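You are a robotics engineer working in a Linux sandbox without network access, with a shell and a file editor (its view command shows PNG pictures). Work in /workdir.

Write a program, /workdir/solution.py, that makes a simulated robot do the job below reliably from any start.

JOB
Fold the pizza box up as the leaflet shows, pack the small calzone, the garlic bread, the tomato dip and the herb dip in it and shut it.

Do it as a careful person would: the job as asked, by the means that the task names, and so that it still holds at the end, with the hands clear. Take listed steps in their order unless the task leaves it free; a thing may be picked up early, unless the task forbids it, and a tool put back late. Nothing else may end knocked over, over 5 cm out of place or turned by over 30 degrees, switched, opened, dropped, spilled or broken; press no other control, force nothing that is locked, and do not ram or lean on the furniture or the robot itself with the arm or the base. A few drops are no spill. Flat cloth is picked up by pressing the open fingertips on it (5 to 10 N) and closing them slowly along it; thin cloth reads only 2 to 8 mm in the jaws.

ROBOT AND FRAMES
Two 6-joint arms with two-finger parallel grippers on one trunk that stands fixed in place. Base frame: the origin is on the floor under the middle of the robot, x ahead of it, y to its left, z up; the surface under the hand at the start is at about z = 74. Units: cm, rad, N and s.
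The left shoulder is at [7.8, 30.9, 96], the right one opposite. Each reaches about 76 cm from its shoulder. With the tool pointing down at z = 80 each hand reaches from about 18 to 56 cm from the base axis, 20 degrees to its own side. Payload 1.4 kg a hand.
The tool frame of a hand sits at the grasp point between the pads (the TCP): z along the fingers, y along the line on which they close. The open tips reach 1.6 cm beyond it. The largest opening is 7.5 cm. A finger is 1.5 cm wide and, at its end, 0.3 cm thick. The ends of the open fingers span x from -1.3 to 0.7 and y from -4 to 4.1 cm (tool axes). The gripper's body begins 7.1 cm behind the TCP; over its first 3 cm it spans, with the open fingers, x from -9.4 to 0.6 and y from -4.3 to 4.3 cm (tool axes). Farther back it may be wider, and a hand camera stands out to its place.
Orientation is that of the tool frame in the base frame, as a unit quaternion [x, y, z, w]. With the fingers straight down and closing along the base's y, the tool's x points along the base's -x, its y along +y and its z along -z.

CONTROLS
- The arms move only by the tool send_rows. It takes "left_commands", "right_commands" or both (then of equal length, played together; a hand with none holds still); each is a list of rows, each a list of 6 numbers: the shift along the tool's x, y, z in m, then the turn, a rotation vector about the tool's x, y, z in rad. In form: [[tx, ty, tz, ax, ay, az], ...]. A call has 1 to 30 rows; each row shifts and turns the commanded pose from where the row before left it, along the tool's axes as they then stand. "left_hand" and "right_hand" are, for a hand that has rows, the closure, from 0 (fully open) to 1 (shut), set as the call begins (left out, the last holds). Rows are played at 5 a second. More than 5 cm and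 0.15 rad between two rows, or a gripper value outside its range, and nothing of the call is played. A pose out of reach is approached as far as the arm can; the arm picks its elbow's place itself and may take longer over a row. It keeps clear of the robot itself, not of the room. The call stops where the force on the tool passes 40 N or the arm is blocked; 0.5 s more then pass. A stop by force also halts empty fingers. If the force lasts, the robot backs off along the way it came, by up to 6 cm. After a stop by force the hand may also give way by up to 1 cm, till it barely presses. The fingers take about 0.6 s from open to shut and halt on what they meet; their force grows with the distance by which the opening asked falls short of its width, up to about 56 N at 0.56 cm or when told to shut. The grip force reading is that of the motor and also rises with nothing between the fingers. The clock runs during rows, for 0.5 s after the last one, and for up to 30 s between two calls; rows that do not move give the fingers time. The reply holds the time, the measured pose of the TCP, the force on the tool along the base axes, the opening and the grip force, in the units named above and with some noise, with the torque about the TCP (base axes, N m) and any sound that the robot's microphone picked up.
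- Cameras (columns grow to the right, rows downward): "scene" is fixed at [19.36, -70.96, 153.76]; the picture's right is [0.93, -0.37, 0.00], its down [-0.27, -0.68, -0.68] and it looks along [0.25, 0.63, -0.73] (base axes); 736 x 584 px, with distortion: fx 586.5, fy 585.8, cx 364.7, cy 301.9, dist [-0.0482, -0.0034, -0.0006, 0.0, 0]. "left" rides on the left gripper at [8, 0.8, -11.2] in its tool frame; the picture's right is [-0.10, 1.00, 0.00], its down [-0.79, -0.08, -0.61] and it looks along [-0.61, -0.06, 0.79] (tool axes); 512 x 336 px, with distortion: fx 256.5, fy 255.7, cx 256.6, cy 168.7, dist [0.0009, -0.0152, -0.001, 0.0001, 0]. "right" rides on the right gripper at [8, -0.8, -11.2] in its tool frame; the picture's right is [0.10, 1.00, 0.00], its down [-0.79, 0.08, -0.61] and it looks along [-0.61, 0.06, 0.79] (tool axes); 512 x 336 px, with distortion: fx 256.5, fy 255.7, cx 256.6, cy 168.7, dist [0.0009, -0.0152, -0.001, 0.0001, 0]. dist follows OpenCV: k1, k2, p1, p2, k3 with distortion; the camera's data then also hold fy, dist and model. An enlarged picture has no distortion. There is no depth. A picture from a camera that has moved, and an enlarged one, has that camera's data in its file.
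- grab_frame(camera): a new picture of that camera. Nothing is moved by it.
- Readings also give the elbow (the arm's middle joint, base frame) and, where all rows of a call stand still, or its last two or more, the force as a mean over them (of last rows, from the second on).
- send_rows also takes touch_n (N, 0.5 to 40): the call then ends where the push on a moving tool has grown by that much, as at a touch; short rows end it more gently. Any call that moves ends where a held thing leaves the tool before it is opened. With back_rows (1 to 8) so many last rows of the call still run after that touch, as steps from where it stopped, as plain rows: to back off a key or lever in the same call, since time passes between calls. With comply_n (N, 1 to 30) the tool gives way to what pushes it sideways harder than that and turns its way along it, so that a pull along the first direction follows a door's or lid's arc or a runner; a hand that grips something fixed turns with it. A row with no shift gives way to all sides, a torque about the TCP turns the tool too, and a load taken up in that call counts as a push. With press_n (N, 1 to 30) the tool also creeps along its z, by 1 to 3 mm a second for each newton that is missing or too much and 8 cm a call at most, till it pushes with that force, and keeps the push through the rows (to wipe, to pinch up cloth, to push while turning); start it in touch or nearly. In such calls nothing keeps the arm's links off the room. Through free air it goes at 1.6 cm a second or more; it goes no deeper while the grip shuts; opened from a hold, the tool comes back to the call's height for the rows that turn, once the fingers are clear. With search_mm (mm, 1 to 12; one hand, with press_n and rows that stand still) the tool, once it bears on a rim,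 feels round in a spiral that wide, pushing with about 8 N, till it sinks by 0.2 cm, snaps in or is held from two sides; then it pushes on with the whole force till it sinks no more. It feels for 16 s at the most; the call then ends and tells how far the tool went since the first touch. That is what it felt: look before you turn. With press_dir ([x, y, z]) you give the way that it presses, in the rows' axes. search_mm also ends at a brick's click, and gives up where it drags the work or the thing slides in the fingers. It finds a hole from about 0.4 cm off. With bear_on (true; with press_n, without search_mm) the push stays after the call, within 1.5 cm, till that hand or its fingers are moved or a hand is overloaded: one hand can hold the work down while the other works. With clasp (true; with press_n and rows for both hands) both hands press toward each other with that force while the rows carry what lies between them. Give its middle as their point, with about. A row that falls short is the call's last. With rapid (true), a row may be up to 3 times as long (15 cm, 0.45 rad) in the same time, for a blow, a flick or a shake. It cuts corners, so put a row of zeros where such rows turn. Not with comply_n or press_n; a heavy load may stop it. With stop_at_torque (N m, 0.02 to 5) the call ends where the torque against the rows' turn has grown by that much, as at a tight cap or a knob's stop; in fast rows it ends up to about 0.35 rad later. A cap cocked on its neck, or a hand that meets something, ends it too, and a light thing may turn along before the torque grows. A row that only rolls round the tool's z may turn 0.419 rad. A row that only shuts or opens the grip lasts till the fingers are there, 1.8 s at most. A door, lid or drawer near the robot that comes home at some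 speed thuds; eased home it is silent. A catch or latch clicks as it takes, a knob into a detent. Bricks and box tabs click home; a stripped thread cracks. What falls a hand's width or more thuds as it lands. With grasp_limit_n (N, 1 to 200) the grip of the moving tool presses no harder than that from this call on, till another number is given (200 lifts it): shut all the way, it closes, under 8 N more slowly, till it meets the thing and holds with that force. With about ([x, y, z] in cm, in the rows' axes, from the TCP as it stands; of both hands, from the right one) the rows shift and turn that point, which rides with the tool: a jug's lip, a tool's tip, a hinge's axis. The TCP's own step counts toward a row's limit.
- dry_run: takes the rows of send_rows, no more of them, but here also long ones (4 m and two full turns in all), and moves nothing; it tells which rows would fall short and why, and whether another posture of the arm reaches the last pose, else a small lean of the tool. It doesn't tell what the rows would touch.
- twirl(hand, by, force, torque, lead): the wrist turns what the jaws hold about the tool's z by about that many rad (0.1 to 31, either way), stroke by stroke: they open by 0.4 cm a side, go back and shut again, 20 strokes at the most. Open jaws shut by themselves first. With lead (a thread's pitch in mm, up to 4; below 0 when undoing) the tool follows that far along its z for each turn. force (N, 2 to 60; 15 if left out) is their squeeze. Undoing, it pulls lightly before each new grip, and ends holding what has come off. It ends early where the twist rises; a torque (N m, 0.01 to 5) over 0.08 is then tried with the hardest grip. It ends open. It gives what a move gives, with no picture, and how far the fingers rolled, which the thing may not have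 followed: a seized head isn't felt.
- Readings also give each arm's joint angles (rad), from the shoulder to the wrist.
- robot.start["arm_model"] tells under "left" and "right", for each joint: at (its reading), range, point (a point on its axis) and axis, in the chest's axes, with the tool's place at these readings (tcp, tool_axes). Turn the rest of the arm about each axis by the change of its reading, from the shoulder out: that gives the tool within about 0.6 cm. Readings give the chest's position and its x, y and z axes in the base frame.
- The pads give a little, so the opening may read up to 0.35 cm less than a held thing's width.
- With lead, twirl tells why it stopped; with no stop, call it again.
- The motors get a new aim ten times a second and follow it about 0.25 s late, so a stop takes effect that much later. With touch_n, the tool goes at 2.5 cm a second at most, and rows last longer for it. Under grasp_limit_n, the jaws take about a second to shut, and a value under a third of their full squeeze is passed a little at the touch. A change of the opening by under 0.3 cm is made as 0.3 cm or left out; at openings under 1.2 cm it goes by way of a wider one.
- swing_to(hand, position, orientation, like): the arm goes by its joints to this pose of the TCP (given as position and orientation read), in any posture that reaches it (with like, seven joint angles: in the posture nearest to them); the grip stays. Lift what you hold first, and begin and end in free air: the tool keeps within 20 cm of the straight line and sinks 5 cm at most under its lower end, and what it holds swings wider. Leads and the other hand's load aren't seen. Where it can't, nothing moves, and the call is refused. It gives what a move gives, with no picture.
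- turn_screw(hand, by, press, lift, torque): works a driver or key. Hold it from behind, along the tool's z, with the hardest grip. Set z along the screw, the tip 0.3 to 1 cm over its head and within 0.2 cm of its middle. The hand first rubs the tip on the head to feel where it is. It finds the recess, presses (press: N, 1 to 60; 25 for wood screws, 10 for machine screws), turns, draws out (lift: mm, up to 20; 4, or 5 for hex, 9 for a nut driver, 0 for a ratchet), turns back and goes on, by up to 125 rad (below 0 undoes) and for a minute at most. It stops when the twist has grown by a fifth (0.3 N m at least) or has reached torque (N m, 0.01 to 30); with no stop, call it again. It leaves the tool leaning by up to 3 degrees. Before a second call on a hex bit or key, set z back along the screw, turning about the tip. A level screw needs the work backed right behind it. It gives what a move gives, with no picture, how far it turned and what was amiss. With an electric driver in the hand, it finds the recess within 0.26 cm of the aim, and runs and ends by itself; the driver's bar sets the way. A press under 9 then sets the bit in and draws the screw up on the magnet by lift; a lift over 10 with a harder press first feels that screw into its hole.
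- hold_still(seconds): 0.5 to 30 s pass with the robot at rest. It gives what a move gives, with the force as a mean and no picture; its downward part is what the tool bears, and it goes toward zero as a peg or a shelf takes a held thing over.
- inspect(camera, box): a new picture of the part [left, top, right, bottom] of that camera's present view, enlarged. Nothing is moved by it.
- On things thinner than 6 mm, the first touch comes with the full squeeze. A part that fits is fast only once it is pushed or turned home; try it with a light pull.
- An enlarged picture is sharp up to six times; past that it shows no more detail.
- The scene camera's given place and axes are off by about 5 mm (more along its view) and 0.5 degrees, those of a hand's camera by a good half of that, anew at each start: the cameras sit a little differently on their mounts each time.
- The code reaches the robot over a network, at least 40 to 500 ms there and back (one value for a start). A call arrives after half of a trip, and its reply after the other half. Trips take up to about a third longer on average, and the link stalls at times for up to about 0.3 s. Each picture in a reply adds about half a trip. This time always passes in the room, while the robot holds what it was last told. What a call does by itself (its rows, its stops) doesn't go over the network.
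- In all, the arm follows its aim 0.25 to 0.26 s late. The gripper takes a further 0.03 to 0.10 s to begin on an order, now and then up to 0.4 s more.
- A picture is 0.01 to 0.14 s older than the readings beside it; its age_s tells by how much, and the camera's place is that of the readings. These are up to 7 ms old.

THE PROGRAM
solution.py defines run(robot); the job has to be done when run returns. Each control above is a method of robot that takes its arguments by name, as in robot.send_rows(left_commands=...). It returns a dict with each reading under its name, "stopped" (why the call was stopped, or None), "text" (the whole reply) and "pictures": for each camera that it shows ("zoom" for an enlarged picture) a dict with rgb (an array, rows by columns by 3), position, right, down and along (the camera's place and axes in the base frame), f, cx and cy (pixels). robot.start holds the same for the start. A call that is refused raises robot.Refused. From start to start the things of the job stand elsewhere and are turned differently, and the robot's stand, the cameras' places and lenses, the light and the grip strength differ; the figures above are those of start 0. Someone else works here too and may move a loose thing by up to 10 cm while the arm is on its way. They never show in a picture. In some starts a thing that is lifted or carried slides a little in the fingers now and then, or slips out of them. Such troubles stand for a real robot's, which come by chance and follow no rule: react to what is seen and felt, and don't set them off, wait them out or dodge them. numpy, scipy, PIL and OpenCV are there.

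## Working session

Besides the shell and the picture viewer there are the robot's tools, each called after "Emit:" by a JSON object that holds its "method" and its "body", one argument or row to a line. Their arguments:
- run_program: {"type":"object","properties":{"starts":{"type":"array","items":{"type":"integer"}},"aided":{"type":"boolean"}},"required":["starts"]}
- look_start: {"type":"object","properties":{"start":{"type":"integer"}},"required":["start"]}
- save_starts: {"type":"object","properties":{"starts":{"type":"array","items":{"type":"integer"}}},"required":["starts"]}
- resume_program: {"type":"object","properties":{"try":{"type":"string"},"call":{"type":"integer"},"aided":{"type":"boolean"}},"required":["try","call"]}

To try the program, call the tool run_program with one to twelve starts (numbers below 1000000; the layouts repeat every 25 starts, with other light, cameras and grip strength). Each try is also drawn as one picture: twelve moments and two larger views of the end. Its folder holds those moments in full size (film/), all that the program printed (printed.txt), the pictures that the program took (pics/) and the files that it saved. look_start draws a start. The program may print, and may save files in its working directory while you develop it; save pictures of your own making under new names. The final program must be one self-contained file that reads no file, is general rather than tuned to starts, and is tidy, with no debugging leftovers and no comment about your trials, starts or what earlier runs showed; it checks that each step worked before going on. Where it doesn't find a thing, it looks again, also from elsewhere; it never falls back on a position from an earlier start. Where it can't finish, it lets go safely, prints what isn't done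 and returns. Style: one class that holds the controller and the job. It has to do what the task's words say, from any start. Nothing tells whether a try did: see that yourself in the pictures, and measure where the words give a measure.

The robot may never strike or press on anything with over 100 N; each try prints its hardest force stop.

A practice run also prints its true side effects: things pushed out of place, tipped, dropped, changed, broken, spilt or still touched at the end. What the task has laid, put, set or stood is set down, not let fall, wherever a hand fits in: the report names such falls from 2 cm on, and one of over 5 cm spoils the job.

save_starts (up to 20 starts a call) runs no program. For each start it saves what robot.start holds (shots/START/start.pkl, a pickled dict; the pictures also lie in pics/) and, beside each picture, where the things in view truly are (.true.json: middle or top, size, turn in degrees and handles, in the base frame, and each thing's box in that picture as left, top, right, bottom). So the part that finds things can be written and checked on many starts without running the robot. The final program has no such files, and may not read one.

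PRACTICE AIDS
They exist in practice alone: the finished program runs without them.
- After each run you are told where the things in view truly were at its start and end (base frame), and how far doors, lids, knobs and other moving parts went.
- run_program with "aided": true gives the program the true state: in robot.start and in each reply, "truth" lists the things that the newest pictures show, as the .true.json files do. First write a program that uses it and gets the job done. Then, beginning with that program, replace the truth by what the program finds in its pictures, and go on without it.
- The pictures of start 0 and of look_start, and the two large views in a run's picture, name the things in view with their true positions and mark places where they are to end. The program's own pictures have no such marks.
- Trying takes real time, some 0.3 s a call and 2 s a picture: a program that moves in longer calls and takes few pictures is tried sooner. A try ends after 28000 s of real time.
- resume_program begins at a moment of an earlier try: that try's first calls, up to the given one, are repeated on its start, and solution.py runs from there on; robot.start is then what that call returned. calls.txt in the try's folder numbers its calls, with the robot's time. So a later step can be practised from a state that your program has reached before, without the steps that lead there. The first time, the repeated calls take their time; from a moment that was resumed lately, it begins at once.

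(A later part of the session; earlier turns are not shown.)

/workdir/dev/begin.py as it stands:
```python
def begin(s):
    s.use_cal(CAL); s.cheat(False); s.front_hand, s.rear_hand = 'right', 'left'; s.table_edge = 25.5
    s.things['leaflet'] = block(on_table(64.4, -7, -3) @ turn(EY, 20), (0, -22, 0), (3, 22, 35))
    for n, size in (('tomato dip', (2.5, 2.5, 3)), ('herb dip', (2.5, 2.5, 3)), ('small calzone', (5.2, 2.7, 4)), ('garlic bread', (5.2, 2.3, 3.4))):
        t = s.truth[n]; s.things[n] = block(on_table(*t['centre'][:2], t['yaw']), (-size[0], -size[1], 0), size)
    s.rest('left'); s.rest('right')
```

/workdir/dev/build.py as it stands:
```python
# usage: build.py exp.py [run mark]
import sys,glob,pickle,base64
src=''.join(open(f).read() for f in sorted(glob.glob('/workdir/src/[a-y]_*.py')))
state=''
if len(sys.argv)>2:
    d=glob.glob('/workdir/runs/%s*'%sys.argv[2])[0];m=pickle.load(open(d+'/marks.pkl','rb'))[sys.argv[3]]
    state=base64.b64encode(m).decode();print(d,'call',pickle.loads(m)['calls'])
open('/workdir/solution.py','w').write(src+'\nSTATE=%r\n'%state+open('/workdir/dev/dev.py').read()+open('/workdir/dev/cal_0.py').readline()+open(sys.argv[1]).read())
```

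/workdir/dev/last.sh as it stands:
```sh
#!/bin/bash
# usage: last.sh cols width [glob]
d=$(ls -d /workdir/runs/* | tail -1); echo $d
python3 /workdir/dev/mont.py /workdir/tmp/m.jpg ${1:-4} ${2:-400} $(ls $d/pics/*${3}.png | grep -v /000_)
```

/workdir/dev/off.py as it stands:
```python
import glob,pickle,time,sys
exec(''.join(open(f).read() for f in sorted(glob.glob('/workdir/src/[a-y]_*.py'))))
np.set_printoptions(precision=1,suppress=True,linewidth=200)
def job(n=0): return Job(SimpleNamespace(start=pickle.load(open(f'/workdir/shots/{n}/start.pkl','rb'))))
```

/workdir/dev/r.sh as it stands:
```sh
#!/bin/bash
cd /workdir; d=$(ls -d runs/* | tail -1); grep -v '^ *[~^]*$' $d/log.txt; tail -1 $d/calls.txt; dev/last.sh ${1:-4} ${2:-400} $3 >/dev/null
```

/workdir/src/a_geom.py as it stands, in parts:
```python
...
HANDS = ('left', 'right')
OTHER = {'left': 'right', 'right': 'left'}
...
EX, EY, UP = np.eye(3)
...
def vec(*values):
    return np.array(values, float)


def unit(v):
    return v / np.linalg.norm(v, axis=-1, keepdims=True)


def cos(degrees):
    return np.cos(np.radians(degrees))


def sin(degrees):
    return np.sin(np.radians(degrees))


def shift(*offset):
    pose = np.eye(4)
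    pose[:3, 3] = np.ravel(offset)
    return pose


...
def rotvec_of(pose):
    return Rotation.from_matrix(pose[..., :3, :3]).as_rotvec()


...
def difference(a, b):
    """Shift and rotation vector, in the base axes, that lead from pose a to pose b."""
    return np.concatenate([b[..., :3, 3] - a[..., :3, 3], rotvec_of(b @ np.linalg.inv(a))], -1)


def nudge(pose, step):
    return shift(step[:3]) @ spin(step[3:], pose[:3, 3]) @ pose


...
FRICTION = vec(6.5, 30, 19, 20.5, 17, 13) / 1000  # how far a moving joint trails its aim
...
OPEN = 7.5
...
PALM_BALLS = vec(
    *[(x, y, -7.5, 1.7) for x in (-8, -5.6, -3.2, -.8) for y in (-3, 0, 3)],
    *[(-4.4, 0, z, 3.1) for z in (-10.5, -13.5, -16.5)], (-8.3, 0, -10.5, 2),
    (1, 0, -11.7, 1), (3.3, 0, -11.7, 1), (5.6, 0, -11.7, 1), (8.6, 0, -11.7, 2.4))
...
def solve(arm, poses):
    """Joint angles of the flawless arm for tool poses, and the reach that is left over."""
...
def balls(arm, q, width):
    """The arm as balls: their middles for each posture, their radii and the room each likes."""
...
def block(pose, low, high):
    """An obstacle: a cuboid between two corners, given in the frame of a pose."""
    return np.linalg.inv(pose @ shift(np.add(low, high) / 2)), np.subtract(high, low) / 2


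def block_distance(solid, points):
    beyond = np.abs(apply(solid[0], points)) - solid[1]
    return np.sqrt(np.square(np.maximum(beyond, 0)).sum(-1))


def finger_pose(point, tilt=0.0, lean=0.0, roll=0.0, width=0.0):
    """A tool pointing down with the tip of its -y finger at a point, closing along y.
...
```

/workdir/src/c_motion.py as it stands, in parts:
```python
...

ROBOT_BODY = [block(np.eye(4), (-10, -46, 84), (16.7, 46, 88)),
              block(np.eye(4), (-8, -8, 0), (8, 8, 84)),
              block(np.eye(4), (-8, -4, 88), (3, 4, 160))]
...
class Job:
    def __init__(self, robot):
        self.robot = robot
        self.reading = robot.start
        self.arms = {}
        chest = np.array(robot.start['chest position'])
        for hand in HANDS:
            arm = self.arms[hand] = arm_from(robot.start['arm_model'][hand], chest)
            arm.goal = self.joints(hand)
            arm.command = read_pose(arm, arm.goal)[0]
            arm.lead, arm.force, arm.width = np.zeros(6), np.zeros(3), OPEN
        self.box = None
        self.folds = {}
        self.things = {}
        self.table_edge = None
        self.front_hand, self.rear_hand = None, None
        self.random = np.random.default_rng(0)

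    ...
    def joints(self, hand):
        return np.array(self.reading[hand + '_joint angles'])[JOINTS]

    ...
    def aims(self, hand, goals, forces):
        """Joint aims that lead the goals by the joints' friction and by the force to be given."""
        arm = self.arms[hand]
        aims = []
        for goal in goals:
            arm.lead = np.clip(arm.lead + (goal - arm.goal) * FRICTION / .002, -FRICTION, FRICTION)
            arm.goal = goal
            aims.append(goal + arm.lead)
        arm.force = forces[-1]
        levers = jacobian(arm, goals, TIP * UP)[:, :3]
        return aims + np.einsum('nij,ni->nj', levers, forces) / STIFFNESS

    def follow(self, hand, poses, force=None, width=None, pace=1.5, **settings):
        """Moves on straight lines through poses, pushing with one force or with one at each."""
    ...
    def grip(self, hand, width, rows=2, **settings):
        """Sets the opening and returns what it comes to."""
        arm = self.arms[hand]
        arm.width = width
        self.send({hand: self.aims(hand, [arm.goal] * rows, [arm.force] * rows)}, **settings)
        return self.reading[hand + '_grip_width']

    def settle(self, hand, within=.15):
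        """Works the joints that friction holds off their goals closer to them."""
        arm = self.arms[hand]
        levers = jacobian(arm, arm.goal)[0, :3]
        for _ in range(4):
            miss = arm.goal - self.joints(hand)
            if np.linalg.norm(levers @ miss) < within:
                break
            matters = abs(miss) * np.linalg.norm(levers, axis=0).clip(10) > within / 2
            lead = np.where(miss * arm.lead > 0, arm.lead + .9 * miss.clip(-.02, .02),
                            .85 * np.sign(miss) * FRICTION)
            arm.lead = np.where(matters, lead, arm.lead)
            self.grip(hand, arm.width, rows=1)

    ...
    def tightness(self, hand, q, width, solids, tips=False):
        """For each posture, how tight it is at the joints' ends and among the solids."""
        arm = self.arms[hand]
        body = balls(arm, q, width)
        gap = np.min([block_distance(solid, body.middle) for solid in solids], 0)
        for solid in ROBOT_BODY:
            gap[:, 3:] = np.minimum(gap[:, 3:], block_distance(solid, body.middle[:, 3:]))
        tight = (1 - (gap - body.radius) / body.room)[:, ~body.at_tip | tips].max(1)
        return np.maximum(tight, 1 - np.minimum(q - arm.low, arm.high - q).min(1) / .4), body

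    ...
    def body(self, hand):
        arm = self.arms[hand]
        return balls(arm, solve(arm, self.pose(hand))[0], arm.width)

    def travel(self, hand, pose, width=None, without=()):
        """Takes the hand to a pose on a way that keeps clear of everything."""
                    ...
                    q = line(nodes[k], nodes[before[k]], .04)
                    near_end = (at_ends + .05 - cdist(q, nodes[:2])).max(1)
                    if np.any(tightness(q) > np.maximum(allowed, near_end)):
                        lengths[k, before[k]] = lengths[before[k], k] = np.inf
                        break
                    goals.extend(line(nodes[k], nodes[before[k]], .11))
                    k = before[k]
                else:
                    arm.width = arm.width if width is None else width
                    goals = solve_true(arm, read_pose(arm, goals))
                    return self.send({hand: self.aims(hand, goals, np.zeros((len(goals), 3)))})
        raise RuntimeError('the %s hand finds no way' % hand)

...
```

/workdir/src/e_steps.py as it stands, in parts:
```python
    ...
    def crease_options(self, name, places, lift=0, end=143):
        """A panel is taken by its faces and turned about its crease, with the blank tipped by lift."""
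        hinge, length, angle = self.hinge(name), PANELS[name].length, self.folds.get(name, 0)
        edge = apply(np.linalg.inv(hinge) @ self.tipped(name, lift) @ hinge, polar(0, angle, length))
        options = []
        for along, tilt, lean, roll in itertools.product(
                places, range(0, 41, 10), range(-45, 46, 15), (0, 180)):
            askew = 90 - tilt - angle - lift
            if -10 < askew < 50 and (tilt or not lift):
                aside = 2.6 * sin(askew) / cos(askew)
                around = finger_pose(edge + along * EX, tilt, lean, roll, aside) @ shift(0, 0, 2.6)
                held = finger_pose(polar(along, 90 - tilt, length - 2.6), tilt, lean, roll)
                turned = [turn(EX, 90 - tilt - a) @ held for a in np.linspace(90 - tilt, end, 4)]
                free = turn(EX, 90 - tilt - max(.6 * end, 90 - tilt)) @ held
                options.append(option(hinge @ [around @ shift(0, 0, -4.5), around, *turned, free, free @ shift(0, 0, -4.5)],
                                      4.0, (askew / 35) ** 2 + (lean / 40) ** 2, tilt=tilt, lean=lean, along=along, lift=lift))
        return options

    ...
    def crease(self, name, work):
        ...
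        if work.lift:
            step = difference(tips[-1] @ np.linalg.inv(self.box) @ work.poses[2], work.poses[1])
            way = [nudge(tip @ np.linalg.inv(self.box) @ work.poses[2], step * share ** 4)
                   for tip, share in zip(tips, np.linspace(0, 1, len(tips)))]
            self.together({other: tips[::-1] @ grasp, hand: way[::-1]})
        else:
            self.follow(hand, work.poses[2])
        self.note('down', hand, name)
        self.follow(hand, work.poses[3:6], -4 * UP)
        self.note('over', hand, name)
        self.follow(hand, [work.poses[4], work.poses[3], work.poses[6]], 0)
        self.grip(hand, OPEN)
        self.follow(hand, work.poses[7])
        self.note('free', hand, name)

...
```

Emit:
{"method": "run_program", "body": {
  "starts": [0],
  "aided": true
}}

```text
start 0: the program ran to its end; ended at 110 s after 117 calls; force stops 0; side effects: pz box front is still touched; pz box roll is still touched; picture: runs/028_start0/film.png
truly, at the start (base frame, cm): pizza box middle [47.5, -14.2, 74.1], turned -1.0 degrees; small calzone middle [54.0, 33.8, 76.5], turned 142.0 degrees; pizza box inside top [47.5, -14.0, 74.3], turned -1.0 degrees; garlic bread middle [43.7, 42.0, 76.2], turned 142.0 degrees; tomato dip middle [33.7, -41.8, 75.5], turned -107.0 degrees; herb dip middle [56.1, -43.2, 75.5], turned 125.0 degrees; serving board middle [49.4, 37.6, 74.5], turned 52.0 degrees; pizza box left side middle [35.4, -13.9, 74.1], turned to 0.0 degrees (shut 90.0, open 0.0); pizza box left front ear middle [35.1, -26.7, 74.1], turned to -0.0 degrees (shut 90.0, open 0.0); pizza box left back ear middle [35.7, -1.3, 74.1], turned to 0.0 degrees (shut 90.0, open 0.0); pizza box lid flap middle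 [48.4, 22.2, 74.1], turned to 0.0 degrees (shut 90.0, open 0.0); pizza box front wall middle [47.2, -26.8, 74.1], turned to -0.0 degrees (shut 90.0, open 0.0); pizza box back wall middle [47.8, -1.6, 74.1], turned to -0.0 degrees (shut 90.0, open 0.0); pizza box wall top middle [47.1, -29.6, 74.1], turned to -0.0 degrees (shut 90.0, open 0.0); pizza box inner wall middle [47.1, -32.4, 74.1], turned to 0.0 degrees (shut 90.0, open 0.0); pizza box left lid wing middle [37.0, 11.1, 74.1], turned to 0.0 degrees (shut 90.0, open 0.0)
truly, at the end (base frame, cm): pizza box middle [39.3, -9.1, 74.3], turned 8.0 degrees; small calzone middle [54.0, 33.8, 76.5], turned 142.0 degrees; pizza box inside top [39.3, -8.9, 74.5], turned 8.0 degrees; tomato dip middle [33.7, -41.8, 75.5], turned -107.0 degrees; herb dip middle [56.1, -43.2, 75.5], turned 125.0 degrees; pizza box wall top middle [40.8, -20.1, 79.6], turned to -0.3 degrees (shut 90.0, open 0.0); pizza box front wall middle [40.8, -19.6, 76.9], turned to 78.7 degrees (shut 90.0, open 0.0); pizza box inner wall middle [40.9, -20.7, 82.3], turned to -1.5 degrees (shut 90.0, open 0.0); pizza box left back ear middle [26.1, 1.7, 75.7], turned to 0.6 degrees (shut 90.0, open 0.0); pizza box left side middle [27.9, -10.7, 75.9], turned to 39.8 degrees (shut 90.0, open 0.0); pizza box left front ear middle [29.4, -23.3, 75.7], turned to -7.3 degrees (shut 90.0, open 0.0); pizza box right front ear middle [53.1, -20.0, 74.6], turned to 0.0 degrees (shut 90.0, open 0.0); pizza box back wall middle [37.5, 3.4, 74.2], turned to 0.7 degrees (shut 90.0, open 0.0); pizza box right side middle [51.3, -7.3, 74.5], turned to 1.3 degrees (shut 90.0, open 0.0); pizza box lid middle [35.8, 15.4, 74.2], turned to 0.1 degrees (shut 90.0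, open 0.0); pizza box right back ear middle [49.5, 5.1, 74.4], turned to 1.3 degrees (shut 90.0, open 0.0)
truly, parts that move: pizza box left side turns from 90 (shut) to 0 (open) degrees: 0 at the start, 0 to 78.1 on the way, 39.8 at the end; pizza box left front ear turns from 90 (shut) to 0 (open) degrees: -0 at the start, -31.1 to 0.1 on the way, -7.3 at the end; pizza box left back ear turns from 90 (shut) to 0 (open) degrees: 0 at the start, 0 to 0.7 on the way, 0.6 at the end; pizza box lid flap turns from 90 (shut) to 0 (open) degrees: 0 at the start, 0 to 0 on the way, 0 at the end; pizza box front wall turns from 90 (shut) to 0 (open) degrees: -0 at the start, -0 to 82.9 on the way, 78.7 at the end; pizza box back wall turns from 90 (shut) to 0 (open) degrees: -0 at the start, -0.2 to 4.1 on the way, 0.7 at the end; pizza box wall top turns from 90 (shut) to 0 (open) degrees: -0 at the start, -1.3 to 10.2 on the way, -0.3 at the end; pizza box inner wall turns from 90 (shut) to 0 (open) degrees: 0 at the start, -1.5 to 9 on the way, -1.5 at the end
```

```bash
cd /workdir && dev/r.sh
```

```text
== begin: call 4, 6 s
plan the front wall 25 14 hold 0.9 work 0.0 crowd -0.18
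lifted r [ -1.6 -14.8 7.3] e [-0.1 0.8 -0.1] F [-0. -4. -1.] w5.03 pb=[47.5, -14.2, 74.1]/-1/0 fr=32 to=10 in=9
upright r [-2. -9.2 3.3] e [-0.5 0. -0.1] F [-1. -2. 1.] w5.03 fr=67 to=5 in=4
pinched r [ -1.8 -10.7 3.1] e [-0.3 -0. 0. ] F [-1. 0. 5.] w0.23 fr=80 to=-1 in=-1
carried r [ -1.8 -10.6 3.2] e [ 0. -0.2 0.1] F [ 3. -0. 1.] w0.23 pb=[39.3, -9.4, 74.2]/9/0
== front: call 51, 50 s
--- right side 3 2.5717474489795915 5 10 45
tipped r [ -7.1 -10.3 9.7] e [-1.4 0.1 -0.8] F [-2. -1. 0.] w0.23 z15.0 pb=[35.6, -9.5, 81.7]/11/37 ls=8 fr=75
around l [ 7.4 3.3 17. ] e [-0. 0.1 -0.2] F [ 1. -1. 0.] w7.49 z15.0 pb=[35.6, -9.5, 81.7]/10/37
shut l [ 7.8 3.1 17.1] e [ 0.4 -0.1 -0. ] F [ 0. -1. -2.] w0.00 z14.9 pb=[35.5, -9.5, 81.6]/11/37 ls=7 lbe=1 rs=1
down l [10.1 5.3 2.1] e [ 0. 0.3 -0.2] F [-4. 2. 0.] w0.00 z0.2 pb=[38.8, -8.7, 74.1]/11/0 ls=1 fr=79
over l [9. 5.9 0.7] e [-1.1 0.9 -1.6] F [-2. -0. 3.] w0.00 z0.2
free l [10.4 8.1 5.2] e [-0.2 -0.1 -0.3] F [ 4. -2. -0.] w7.45 z0.2 pb=[39.1, -8.8, 74.2]/10/0 rs=0
seen pb=[39.1, -8.8, 74.1]/10/0
--- left side 14 2.4952870853804425 -5 20 -15
tipped r [ 0.7 -10.9 8.2] e [ 0.8 0.1 -0.3] F [ 1. -0. 1.] w0.23 z8.4 pb=[40.5, -8.6, 78.6]/11/18 fr=78 li=1 rs=1
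around l [-10.8 4.3 8.2] e [-0. -0.1 -0.1] F [-0. -4. -1.] w7.45 z8.4 pb=[40.5, -8.7, 78.6]/11/18 li=0
shut l [-9.7 3.8 9.6] e [ 1. -0.5 1.3] F [0. 0. 3.] w0.23 z9.0 pb=[40.4, -9.1, 78.0]/11/17 ls=50 fr=76 ba=4 li=1 rs=9
down l [-10.7 4.7 3.2] e [-0.2 -0.3 0.9] F [-3. 2. 8.] w0.20 z2.5 pb=[39.3, -9.1, 74.3]/8/1 ls=69 lfe=-18 fr=79 ba=1 li=0 rs=1
over l [-10.1 4.7 3.3] e [-0.1 -0.3 0.9] F [-3. 1. 9.] w0.20 z2.6 pb=[39.3, -9.0, 74.3]/9/1 ls=78 lfe=-31 to=0
!! 116 left hand out of reach, approached as far as the arm can row 3 (row 3: the arm would meet the robot's body; short by 0.4 cm and 0.0 rad)
Traceback (most recent call last):
  File "solution.py", line 907, in run
    if step.__name__ not in s.done: step(s); s.mark(step.__name__)
  File "solution.py", line 926, in sides
    s.crease(name, w); s.folds[name] = 50; s.rest('left'); s.cheat(); s.note('seen')
  File "solution.py", line 782, in crease
    self.follow(hand, work.poses[7])
  File "solution.py", line 443, in follow
    self.send({hand: self.aims(hand, solve_true(arm, way), pushes)}, **settings)
  File "solution.py", line 406, in send
    self.break_off(aims, 'a move was cut short')
  File "solution.py", line 413, in break_off
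    raise RuntimeError(why)
RuntimeError: a move was cut short
end pb=[39.3, -9.1, 74.3]/8/1 ls=40 lfe=-7 rbe=1
117 110.3 s grab_frame
```

```bash
cd /workdir && cat dev/begin.py > dev/x5.py; cat >> dev/x5.py <<'E'
def probe(s):
    out = []; rng = np.random.default_rng(1)
    def row(a, b):
        d = np.linalg.inv(a) @ b; return list(np.r_[d[:3, 3] / 100, rotvec_of(d)])
    def sweep(hand, A, B, kind):
        arm = s.arms[hand]; q, spare = solve(arm, [nudge(A, difference(A, B) * t) for t in np.linspace(0, 1, 6)])
        if spare.min() < 1 or (q < arm.low + .05).any() or (q > arm.high - .05).any(): return 0
        r = s.robot.dry_run(**{hand + '_commands': [row(arm.command, A), row(A, B)]})
        out.append((kind, hand, A, B, r['text'], s.joints(OTHER[hand]), s.arms[OTHER[hand]].command, arm.width)); return 1
    n = 0
    while n < 120:
        hand = HANDS[n % 2]
        if n == 60: s.grip('left', 0); s.grip('right', 0)
        A = finger_pose(vec(38, rng.uniform(-12, 12), rng.uniform(76, 86)), rng.uniform(-40, 40), rng.uniform(-50, 15), rng.uniform(-180, 180))
        n += sweep(hand, A, shift(-22, 0, 0) @ A, 'body')
    for k, P in enumerate((finger_pose(vec(40, -10, 86)), finger_pose(vec(36, -8, 86), 20, -20, 80), finger_pose(vec(36, -8, 86), -20, -10, -60))):
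        s.travel('right', P, (0, OPEN, OPEN)[k]); s.grip('left', (0, OPEN, 0)[k]); n = 0
        while n < 50:
            A = finger_pose(vec(rng.uniform(28, 48), 22, rng.uniform(82, 94)), rng.uniform(-45, 20), rng.uniform(-40, 15), rng.uniform(-180, 180))
            n += sweep('left', A, shift(0, -28, 0) @ A, 'arm')
    pickle.dump(out, open('probe.pkl', 'wb'))
STEPS = [begin, probe]
E
python3 dev/build.py dev/x5.py
```

```text
(no output)
```

Emit:
{"method": "run_program", "body": {
  "starts": [0],
  "aided": true
}}

```text
start 0: the program ran to its end; ended at 73 s after 290 calls; force stops 0; side effects: none; picture: runs/029_start0/film.png
truly, at the start (base frame, cm): pizza box middle [47.5, -14.2, 74.1], turned -1.0 degrees; small calzone middle [54.0, 33.8, 76.5], turned 142.0 degrees; pizza box inside top [47.5, -14.0, 74.3], turned -1.0 degrees; garlic bread middle [43.7, 42.0, 76.2], turned 142.0 degrees; tomato dip middle [33.7, -41.8, 75.5], turned -107.0 degrees; herb dip middle [56.1, -43.2, 75.5], turned 125.0 degrees; serving board middle [49.4, 37.6, 74.5], turned 52.0 degrees; pizza box left side middle [35.4, -13.9, 74.1], turned to 0.0 degrees (shut 90.0, open 0.0); pizza box left front ear middle [35.1, -26.7, 74.1], turned to -0.0 degrees (shut 90.0, open 0.0); pizza box left back ear middle [35.7, -1.3, 74.1], turned to 0.0 degrees (shut 90.0, open 0.0); pizza box lid flap middle [48.4, 22.2, 74.1], turned to 0.0 degrees (shut 90.0, open 0.0); pizza box front wall middle [47.2, -26.8, 74.1], turned to -0.0 degrees (shut 90.0, open 0.0); pizza box back wall middle [47.8, -1.6, 74.1], turned to -0.0 degrees (shut 90.0, open 0.0); pizza box wall top middle [47.1, -29.6, 74.1], turned to -0.0 degrees (shut 90.0, open 0.0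); pizza box inner wall middle [47.1, -32.4, 74.1], turned to 0.0 degrees (shut 90.0, open 0.0); pizza box left lid wing middle [37.0, 11.1, 74.1], turned to 0.0 degrees (shut 90.0, open 0.0)
truly, at the end (base frame, cm): pizza box middle [47.5, -14.2, 74.1], turned -1.0 degrees; small calzone middle [54.0, 33.8, 76.5], turned 142.0 degrees; pizza box inside top [47.5, -14.0, 74.3], turned -1.0 degrees; garlic bread middle [43.7, 42.0, 76.2], turned 142.0 degrees; tomato dip middle [33.7, -41.8, 75.5], turned -107.0 degrees; herb dip middle [56.1, -43.2, 75.5], turned 125.0 degrees; pizza box left back ear middle [35.7, -1.3, 74.1], turned to 0.0 degrees (shut 90.0, open 0.0); pizza box left side middle [35.4, -13.9, 74.1], turned to 0.0 degrees (shut 90.0, open 0.0); pizza box back wall middle [47.8, -1.6, 74.1], turned to -0.0 degrees (shut 90.0, open 0.0); pizza box left lid wing middle [37.0, 11.1, 74.1], turned to 0.0 degrees (shut 90.0, open 0.0); pizza box left front ear middle [35.1, -26.7, 74.1], turned to -0.0 degrees (shut 90.0, open 0.0); pizza box lid middle [48.1, 10.5, 74.1], turned to 0.0 degrees (shut 90.0, open 0.0); pizza box front wall middle [47.2, -26.8, 74.1], turned to -0.0 degrees (shut 90.0, open 0.0); serving board middle [49.4, 37.6, 74.5], turned 52.0 degrees; pizza box right back ear middle [59.9, -1.9, 74.1], turned to 0.0 degrees (shut 90.0, open 0.0); pizza box right side middle [59.6, -14.5, 74.1], turned to 0.0 degrees (shut 90.0, open 0.0)
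truly, parts that move: pizza box left side turns from 90 (shut) to 0 (open) degrees: 0 at the start, 0 to 0 on the way, 0 at the end; pizza box left front ear turns from 90 (shut) to 0 (open) degrees: -0 at the start, -0 to -0 on the way, -0 at the end; pizza box left back ear turns from 90 (shut) to 0 (open) degrees: 0 at the start, 0 to 0 on the way, 0 at the end; pizza box lid flap turns from 90 (shut) to 0 (open) degrees: 0 at the start, 0 to 0 on the way, 0 at the end; pizza box front wall turns from 90 (shut) to 0 (open) degrees: -0 at the start, -0 to -0 on the way, -0 at the end; pizza box back wall turns from 90 (shut) to 0 (open) degrees: -0 at the start, -0 to -0 on the way, -0 at the end; pizza box wall top turns from 90 (shut) to 0 (open) degrees: -0 at the start, -0 to -0 on the way, -0 at the end; pizza box inner wall turns from 90 (shut) to 0 (open) degrees: 0 at the start, 0 to 0 on the way, 0 at the end
```

```bash
cd /workdir && dev/r.sh; python3 - <<'E'
import pickle,re,collections
o=pickle.load(open('/workdir/runs/029_start0/probe.pkl','rb'))
c=collections.Counter((k[0],re.sub(r'-?\d+\.\d+','#',k[4])[:170]) for k in o)
for k,v in c.most_common(12): print(v,k)
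E
```

```text
== begin: call 4, 6 s
== probe: call 20, 64 s
290 72.5 s dry_run
71 ('arm', 'left hand would fall short: row 2 (row 2: the arm would meet the other arm; short by # cm and # rad; no clear posture reaches the last pose from here; it does with the to')
58 ('body', "right hand would fall short: row 2 (row 2: the arm would meet the robot's body; short by # cm and # rad; no clear posture reaches the last pose from here)")
55 ('body', "left hand would fall short: row 2 (row 2: the arm would meet the robot's body; short by # cm and # rad; no clear posture reaches the last pose from here)")
53 ('arm', 'every row is in reach')
25 ('arm', 'left hand would fall short: row 2 (row 2: the arm would meet the other arm; short by # cm and # rad; no clear posture reaches the last pose from here)')
3 ('body', 'every row is in reach')
2 ('body', "left hand would fall short: row 2 (row 2: the arm would meet the robot's body; short by # cm and # rad; no clear posture reaches the last pose from here; it does with the")
1 ('body', "right hand would fall short: row 2 (row 2: the arm would meet the robot's body; short by # cm and # rad; no clear posture reaches the last pose from here; it does with th")
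1 ('body', 'left hand would fall short: row 1, 2 (row 1: joint 6 at its end (1 is at the shoulder); short by # cm and # rad; no clear posture reaches the last pose from here)')
1 ('arm', 'left hand would fall short: row 2 (row 2: the arm would meet the other arm; short by # cm and # rad; another posture of the arm reaches the last pose)')Traceback (most recent call last):
  File "/workdir/dev/mont.py", line 15, in <module>
    mont(f,out,cols,w or None,['/'.join(x.split('/')[-3:]) for x in f])
    ~~~~^^^^^^^^^^^^^^^^^^^^^^^^^^^^^^^^^^^^^^^^^^^^^^^^^^^^^^^^^^^^^^^
  File "/workdir/dev/mont.py", line 6, in mont
    W=max(i.width for i in ims);H=max(i.height for i in ims)
ValueError: max() iterable argument is empty
```

```bash
cd /workdir && cat > dev/probe.py <<'E'
exec(open('/workdir/dev/off.py').read())
import re,collections
o=pickle.load(open('/workdir/runs/029_start0/probe.pkl','rb')); j=job(0)
res=collections.defaultdict(list)
for kind,hand,A,B,t,qo,co,w in o:
    m=re.search(r'short: row 2 \(row 2: the arm would meet (.*?); short by ([\d.]+)',t)
    if not m: continue
    P=shift(unit(A[:3,3]-B[:3,3])*float(m[2]))@B; arm=j.arms[hand]; b=balls(arm,solve(arm,P)[0],w)
    if 'body' in m[1]:
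        d=np.array([block_distance(s,b.middle[0,3:])-b.radius[3:] for s in ROBOT_BODY]); k=np.unravel_index(d.argmin(),d.shape)
        res['body',int(k[1]+3)].append(round(float(d.min()),1))
    else:
        a2=j.arms[OTHER[hand]]; c=balls(a2,solve(a2,co)[0],4); d=cdist(b.middle[0],c.middle[0])-b.radius[:,None]-c.radius; k=np.unravel_index(d.argmin(),d.shape)
        res['arm',0].append(round(float(d.min()),1))
print(len(arm.balls),len(PALM_BALLS))
for k in sorted(res): print(k,sorted(res[k]))
E
python3 dev/probe.py
```

```text
22 20
('arm', 0) [-4.1, -3.8, -3.3, -3.1, -2.9, -2.9, -2.9, -2.9, -2.8, -2.7, -2.5, -2.5, -2.5, -2.4, -2.4, -2.4, -2.4, -2.4, -2.3, -2.3, -2.2, -2.2, -2.2, -2.1, -2.1, -2.1, -2.1, -2.1, -2.0, -2.0, -2.0, -1.9, -1.9, -1.9, -1.9, -1.9, -1.8, -1.8, -1.8, -1.8, -1.7, -1.7, -1.7, -1.6, -1.6, -1.6, -1.5, -1.5, -1.5, -1.5, -1.5, -1.4, -1.4, -1.4, -1.3, -1.3, -1.3, -1.3, -1.3, -1.2, -1.2, -1.2, -1.1, -1.1, -1.1, -1.0, -1.0, -1.0, -1.0, -0.9, -0.9, -0.9, -0.9, -0.8, -0.8, -0.8, -0.8, -0.8, -0.7, -0.7, -0.6, -0.5, -0.5, -0.5, -0.5, -0.4, -0.4, -0.4, -0.4, -0.4, -0.3, -0.3, -0.2, -0.2, -0.2, -0.2, 1.4]
('body', 19) [-0.2]
('body', 22) [-1.7, -0.7, -0.4, -0.4, 0.2]
('body', 24) [-1.7, -1.7, 1.5]
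('body', 28) [-1.7]
('body', 31) [-1.3, -0.8, -0.2]
('body', 33) [-0.4]
('body', 35) [-1.5, -1.4, -1.3, -0.6]
('body', 36) [-2.2, -1.7, -1.5]
('body', 37) [-1.5, -1.1, -0.9, -0.9, -0.7, -0.6]
('body', 39) [-0.2]
('body', 41) [-2.4, -2.4, -2.4, -2.4, -2.4, -2.4, -2.4, -2.4, -1.9, -1.7, -1.5, -1.3, -1.2, -1.1, -1.1, -1.1, -1.0, -1.0, -1.0, -0.8, -0.8, -0.7, -0.6, -0.6, -0.5, -0.1, 0.0, 0.1, 1.5]
('body', 42) [0.1]
('body', 43) [0.0]
('body', 45) [-0.4, -0.4, -0.4, -0.1, 0.3]
('body', 48) [-0.7, -0.7, -0.7, -0.6, -0.5]
('body', 49) [-0.7]
('body', 51) [-0.9, -0.9, -0.9, -0.9, -0.7]
('body', 53) [-0.9]
('body', 55) [-1.4, -1.2, -1.1, -1.1, -0.6, -0.5, -0.4, 0.8]
('body', 56) [-1.2]
('body', 58) [-1.4, -1.4]
('body', 59) [-1.4, -1.4, -1.4, -1.3, -0.6, -0.3, -0.1, -0.0, 0.1, 0.1]
('body', 63) [-0.4, -0.2]
('body', 66) [-0.7, -0.6, -0.5]
('body', 67) [-0.7]
('body', 69) [-0.9, -0.9, -0.9, -0.9]
('body', 71) [-0.9]
('body', 73) [-1.4, -1.3, -1.0, -0.6, -0.5, -0.4, 0.1]
('body', 75) [-1.4]
```

```bash
cd /workdir
python3 - <<'E'
s=open('src/c_motion.py').read()
s=s.replace("block(np.eye(4), (-10, -46, 84), (16.7, 46, 88))","block(np.eye(4), (-10, -46, 83), (18.2, 46, 89.5))")
s=s.replace("arm.lead, arm.force, arm.width = np.zeros(6), np.zeros(3), OPEN","arm.lead, arm.trim, arm.force, arm.width = np.zeros(6), np.zeros(6), np.zeros(3), OPEN")
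s=s.replace("aims.append(goal + arm.lead)","aims.append(goal + arm.lead + arm.trim)")
s=s.replace('''            lead = np.where(miss * arm.lead > 0, arm.lead + .9 * miss.clip(-.02, .02),
                            .85 * np.sign(miss) * FRICTION)
            arm.lead = np.where(matters, lead, arm.lead)
''','''            led = np.sign(miss) * arm.lead > .8 * FRICTION
            arm.trim = arm.trim + matters * led * .9 * miss.clip(-.025, .025)
            arm.lead = np.where(matters & ~led, .85 * np.sign(miss) * FRICTION, arm.lead)
''')
s=s.replace('''                    arm.width = arm.width if width is None else width
''','''                    arm.width, arm.trim = arm.width if width is None else width, np.zeros(6)
''')
s=s.replace("        for solid in ROBOT_BODY:\n            gap[:, 3:] = np.minimum(gap[:, 3:], block_distance(solid, body.middle[:, 3:]))","        for solid in ROBOT_BODY:\n            gap[:, 5:] = np.minimum(gap[:, 5:], block_distance(solid, body.middle[:, 5:]))")
open('src/c_motion.py','w').write(s)
s=open('src/e_steps.py').read()
s=s.replace("tilt, lean, roll, aside) @ shift(0, 0, 2.6)","tilt, lean, roll, aside)\n                around = shift(0, 3 * sin(tilt), -3 * cos(tilt)) @ around")
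s=s.replace("[around @ shift(0, 0, -4.5), around, *turned, free, free @ shift(0, 0, -4.5)]","[around @ shift(0, 0, -4.5 / cos(lean)), around, *turned, free, free @ shift(0, 0, -4.5 / cos(lean))]")
s=s.replace("        self.follow(hand, work.poses[3:6], -4 * UP)\n","        self.follow(hand, work.poses[3:6], 0 if work.lift else -4 * UP)\n")
open('src/e_steps.py','w').write(s)
E
python3 dev/build.py dev/x4.py
```

```text
(no output)
```

Emit:
{"method": "run_program", "body": {
  "starts": [0],
  "aided": true
}}

```text
start 0: the program ran to its end; ended at 133 s after 146 calls; force stops 0; side effects: none; picture: runs/030_start0/film.png
truly, at the start (base frame, cm): pizza box middle [47.5, -14.2, 74.1], turned -1.0 degrees; small calzone middle [54.0, 33.8, 76.5], turned 142.0 degrees; pizza box inside top [47.5, -14.0, 74.3], turned -1.0 degrees; garlic bread middle [43.7, 42.0, 76.2], turned 142.0 degrees; tomato dip middle [33.7, -41.8, 75.5], turned -107.0 degrees; herb dip middle [56.1, -43.2, 75.5], turned 125.0 degrees; serving board middle [49.4, 37.6, 74.5], turned 52.0 degrees; pizza box left side middle [35.4, -13.9, 74.1], turned to 0.0 degrees (shut 90.0, open 0.0); pizza box left front ear middle [35.1, -26.7, 74.1], turned to -0.0 degrees (shut 90.0, open 0.0); pizza box left back ear middle [35.7, -1.3, 74.1], turned to 0.0 degrees (shut 90.0, open 0.0); pizza box lid flap middle [48.4, 22.2, 74.1], turned to 0.0 degrees (shut 90.0, open 0.0); pizza box front wall middle [47.2, -26.8, 74.1], turned to -0.0 degrees (shut 90.0, open 0.0); pizza box back wall middle [47.8, -1.6, 74.1], turned to -0.0 degrees (shut 90.0, open 0.0); pizza box wall top middle [47.1, -29.6, 74.1], turned to -0.0 degrees (shut 90.0, open 0.0); pizza box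 inner wall middle [47.1, -32.4, 74.1], turned to 0.0 degrees (shut 90.0, open 0.0); pizza box left lid wing middle [37.0, 11.1, 74.1], turned to 0.0 degrees (shut 90.0, open 0.0)
truly, at the end (base frame, cm): pizza box middle [39.0, -7.2, 74.2], turned 9.0 degrees; small calzone middle [54.0, 33.8, 76.5], turned 142.0 degrees; pizza box inside top [39.0, -7.1, 74.3], turned 9.0 degrees; garlic bread middle [43.7, 42.0, 76.2], turned 142.0 degrees; tomato dip middle [33.7, -41.8, 75.5], turned -107.0 degrees; herb dip middle [56.1, -43.2, 75.5], turned 125.0 degrees; pizza box lid flap middle [33.1, 28.7, 74.2], turned to 0.0 degrees (shut 90.0, open 0.0); pizza box left front ear middle [29.6, -21.7, 75.6], turned to -3.7 degrees (shut 90.0, open 0.0); pizza box inner wall middle [42.0, -24.9, 76.0], turned to 0.3 degrees (shut 90.0, open 0.0); pizza box wall top middle [41.5, -22.3, 75.4], turned to -0.4 degrees (shut 90.0, open 0.0); serving board middle [49.4, 37.6, 74.5], turned 52.0 degrees; pizza box front wall middle [41.1, -19.6, 74.7], turned to 13.3 degrees (shut 90.0, open 0.0); pizza box left lid wing middle [24.0, 15.7, 74.2], turned to 1.4 degrees (shut 90.0, open 0.0); pizza box right lid wing middle [46.0, 19.3, 74.2], turned to 1.4 degrees (shut 90.0, open 0.0); pizza box left side middle [27.7, -9.1, 75.8], turned to 40.3 degrees (shut 90.0, open 0.0); pizza box right front ear middle [52.7, -17.9, 75.6], turned to -3.4 degrees (shut 90.0, open 0.0)
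truly, parts that move: pizza box left side turns from 90 (shut) to 0 (open) degrees: 0 at the start, -1.2 to 79.6 on the way, 40.3 at the end; pizza box left front ear turns from 90 (shut) to 0 (open) degrees: -0 at the start, -35.7 to -0 on the way, -3.7 at the end; pizza box left back ear turns from 90 (shut) to 0 (open) degrees: 0 at the start, 0 to 1.3 on the way, 1.1 at the end; pizza box lid flap turns from 90 (shut) to 0 (open) degrees: 0 at the start, 0 to 0 on the way, 0 at the end; pizza box front wall turns from 90 (shut) to 0 (open) degrees: -0 at the start, -0 to 83.9 on the way, 13.3 at the end; pizza box back wall turns from 90 (shut) to 0 (open) degrees: -0 at the start, -2.5 to 5.6 on the way, 0.1 at the end; pizza box wall top turns from 90 (shut) to 0 (open) degrees: -0 at the start, -2.3 to 9.8 on the way, -0.4 at the end; pizza box inner wall turns from 90 (shut) to 0 (open) degrees: 0 at the start, -1.2 to 8.6 on the way, 0.3 at the end
```

```bash
cd /workdir && dev/r.sh
```

```text
== begin: call 4, 6 s
plan the front wall 25 14 hold 0.9 work 0.0 crowd -0.18
lifted r [ -1.3 -14.5 7.9] e [0.2 1.1 0.5] F [-1. -4. -1.] w5.03 pb=[47.5, -14.2, 74.1]/-1/0 fr=36 to=10 in=9
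upright r [-1.3 -9.2 4. ] e [0.2 0. 0.7] F [-0. -3. 2.] w5.03 fr=68 to=5 in=4
pinched r [ -1.3 -10.9 3.8] e [ 0.2 -0.2 0.7] F [-1. -0. 5.] w0.23 fr=80 to=0 in=-1
carried r [ -1.3 -10.8 3.9] e [ 0.1 -0.1 0.1] F [-2. -1. 1.] w0.23 pb=[39.3, -9.1, 74.3]/9/0 fr=79 to=1
== front: call 55, 53 s
--- right side 5 2.318452493838622 5 20 45
tipped r [ -5.5 -10.7 11.3] e [0.2 0.1 0. ] F [-2. 0. 0.] w0.23 z17.1 pb=[36.9, -9.1, 83.2]/10/40 ls=4 ba=-1 li=-1
around l [ 6.3 4.9 15.8] e [-0.8 -0.1 -0.4] F [0. 2. 2.] w7.49 z17.9 pb=[38.4, -9.4, 83.8]/10/42 ls=5 fr=78 li=2 rw=-4
shut l [ 5.9 4.7 16.1] e [-1.2 -0.3 -0.1] F [-1. 3. 2.] w0.31 z18.4 pb=[38.2, -9.6, 83.7]/11/42 ls=6 fr=79 li=0 rs=26 rw=-1
down l [9.9 5.3 1.4] e [-0.6 0.3 -0.9] F [-1. 3. 1.] w0.20 z3.2 pb=[39.9, -9.0, 74.6]/12/2 ls=2 fr=80 ba=1 li=-1 rfe=-15 rs=67
over l [9.2 5.5 1.1] e [-0.8 0.5 -1.3] F [ 5. -1. 0.] w0.20 z2.8 pb=[39.3, -8.7, 74.4]/12/1 ls=1 fr=78 li=0 rfe=-29 rs=76 rw=0
free l [10.4 8.3 5.4] e [-1.6 -1.2 -1.1] F [ 0. -1. -1.] w7.49 z2.9 pb=[40.6, -8.4, 74.7]/12/2 ba=0 rfe=-11 rs=44
seen pb=[40.6, -8.3, 74.7]/12/2 lbe=1 rs=38
--- left side 10 2.6938765952163237 0 20 -30
tipped r [ -0.7 -11.2 7.4] e [ 0.6 0. -0.6] F [-4. -0. 0.] w0.23 z8.0 pb=[40.5, -8.8, 77.7]/10/20 fr=81 ba=3 lw=1 li=2 rfe=-1
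around l [-10.5 0.1 6. ] e [ 0. 0.1 -0.2] F [-0. 0. -1.] w7.49 z7.9 pb=[39.9, -9.3, 77.7]/11/21 ls=-1 fr=80 ba=5 rfe=-2
shut l [-9.8 -0.8 7.3] e [ 0.8 -0.8 1.2] F [0. 1. 2.] w0.20 z8.8 pb=[40.4, -9.7, 77.4]/11/19 ls=49 fr=81 ba=6 rfe=-4
down l [-11.5 0.4 1.6] e [-1.1 0.4 -0.7] F [-3. 3. 2.] w0.20 z3.3 pb=[39.1, -9.2, 74.8]/9/2 ls=71 lfe=-22 fr=82 ba=-2 rfe=-2
over l [-11. 0.4 1.6] e [-0.9 0.4 -0.7] F [-3. 3. -1.] w0.20 z3.3 pb=[39.4, -9.0, 74.9]/9/2 ls=80 lfe=-35 rfe=-3
free l [-11.6 2.4 6.7] e [ 0.3 -0.2 0.2] F [ 1. -2. 1.] w7.49 z2.1 pb=[39.3, -8.9, 74.4]/9/1 ls=41 lfe=-10 fr=78 ba=0 rfe=-6
seen pb=[39.3, -8.8, 74.4]/9/1 ba=1
== sides: call 125, 115 s
let go pb=[39.1, -6.9, 74.4]/9/1 ls=40 lfe=-11 fr=43 in=0 li=0 rw=1
flat r [ -7.8 -18.2 0.2] e [-0.8 0.2 -0.1] F [ 1. 1. 15.] w0.00 pb=[39.0, -7.2, 74.2]/9/0 lfe=-3 fr=0 ba=0 to=0 rfe=-3
seen lfe=-4 fr=13
== flat: call 145, 132 s
Traceback (most recent call last):
  File "solution.py", line 908, in run
    if step.__name__ not in s.done: step(s); s.mark(step.__name__)
  File "solution.py", line 936, in over
    w = ways[0]; s.P('---', name, len(ways), w.hand, w.cost, w.along, w.tilt, w.lean)
IndexError: list index out of range
end
146 132.4 s grab_frame
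```

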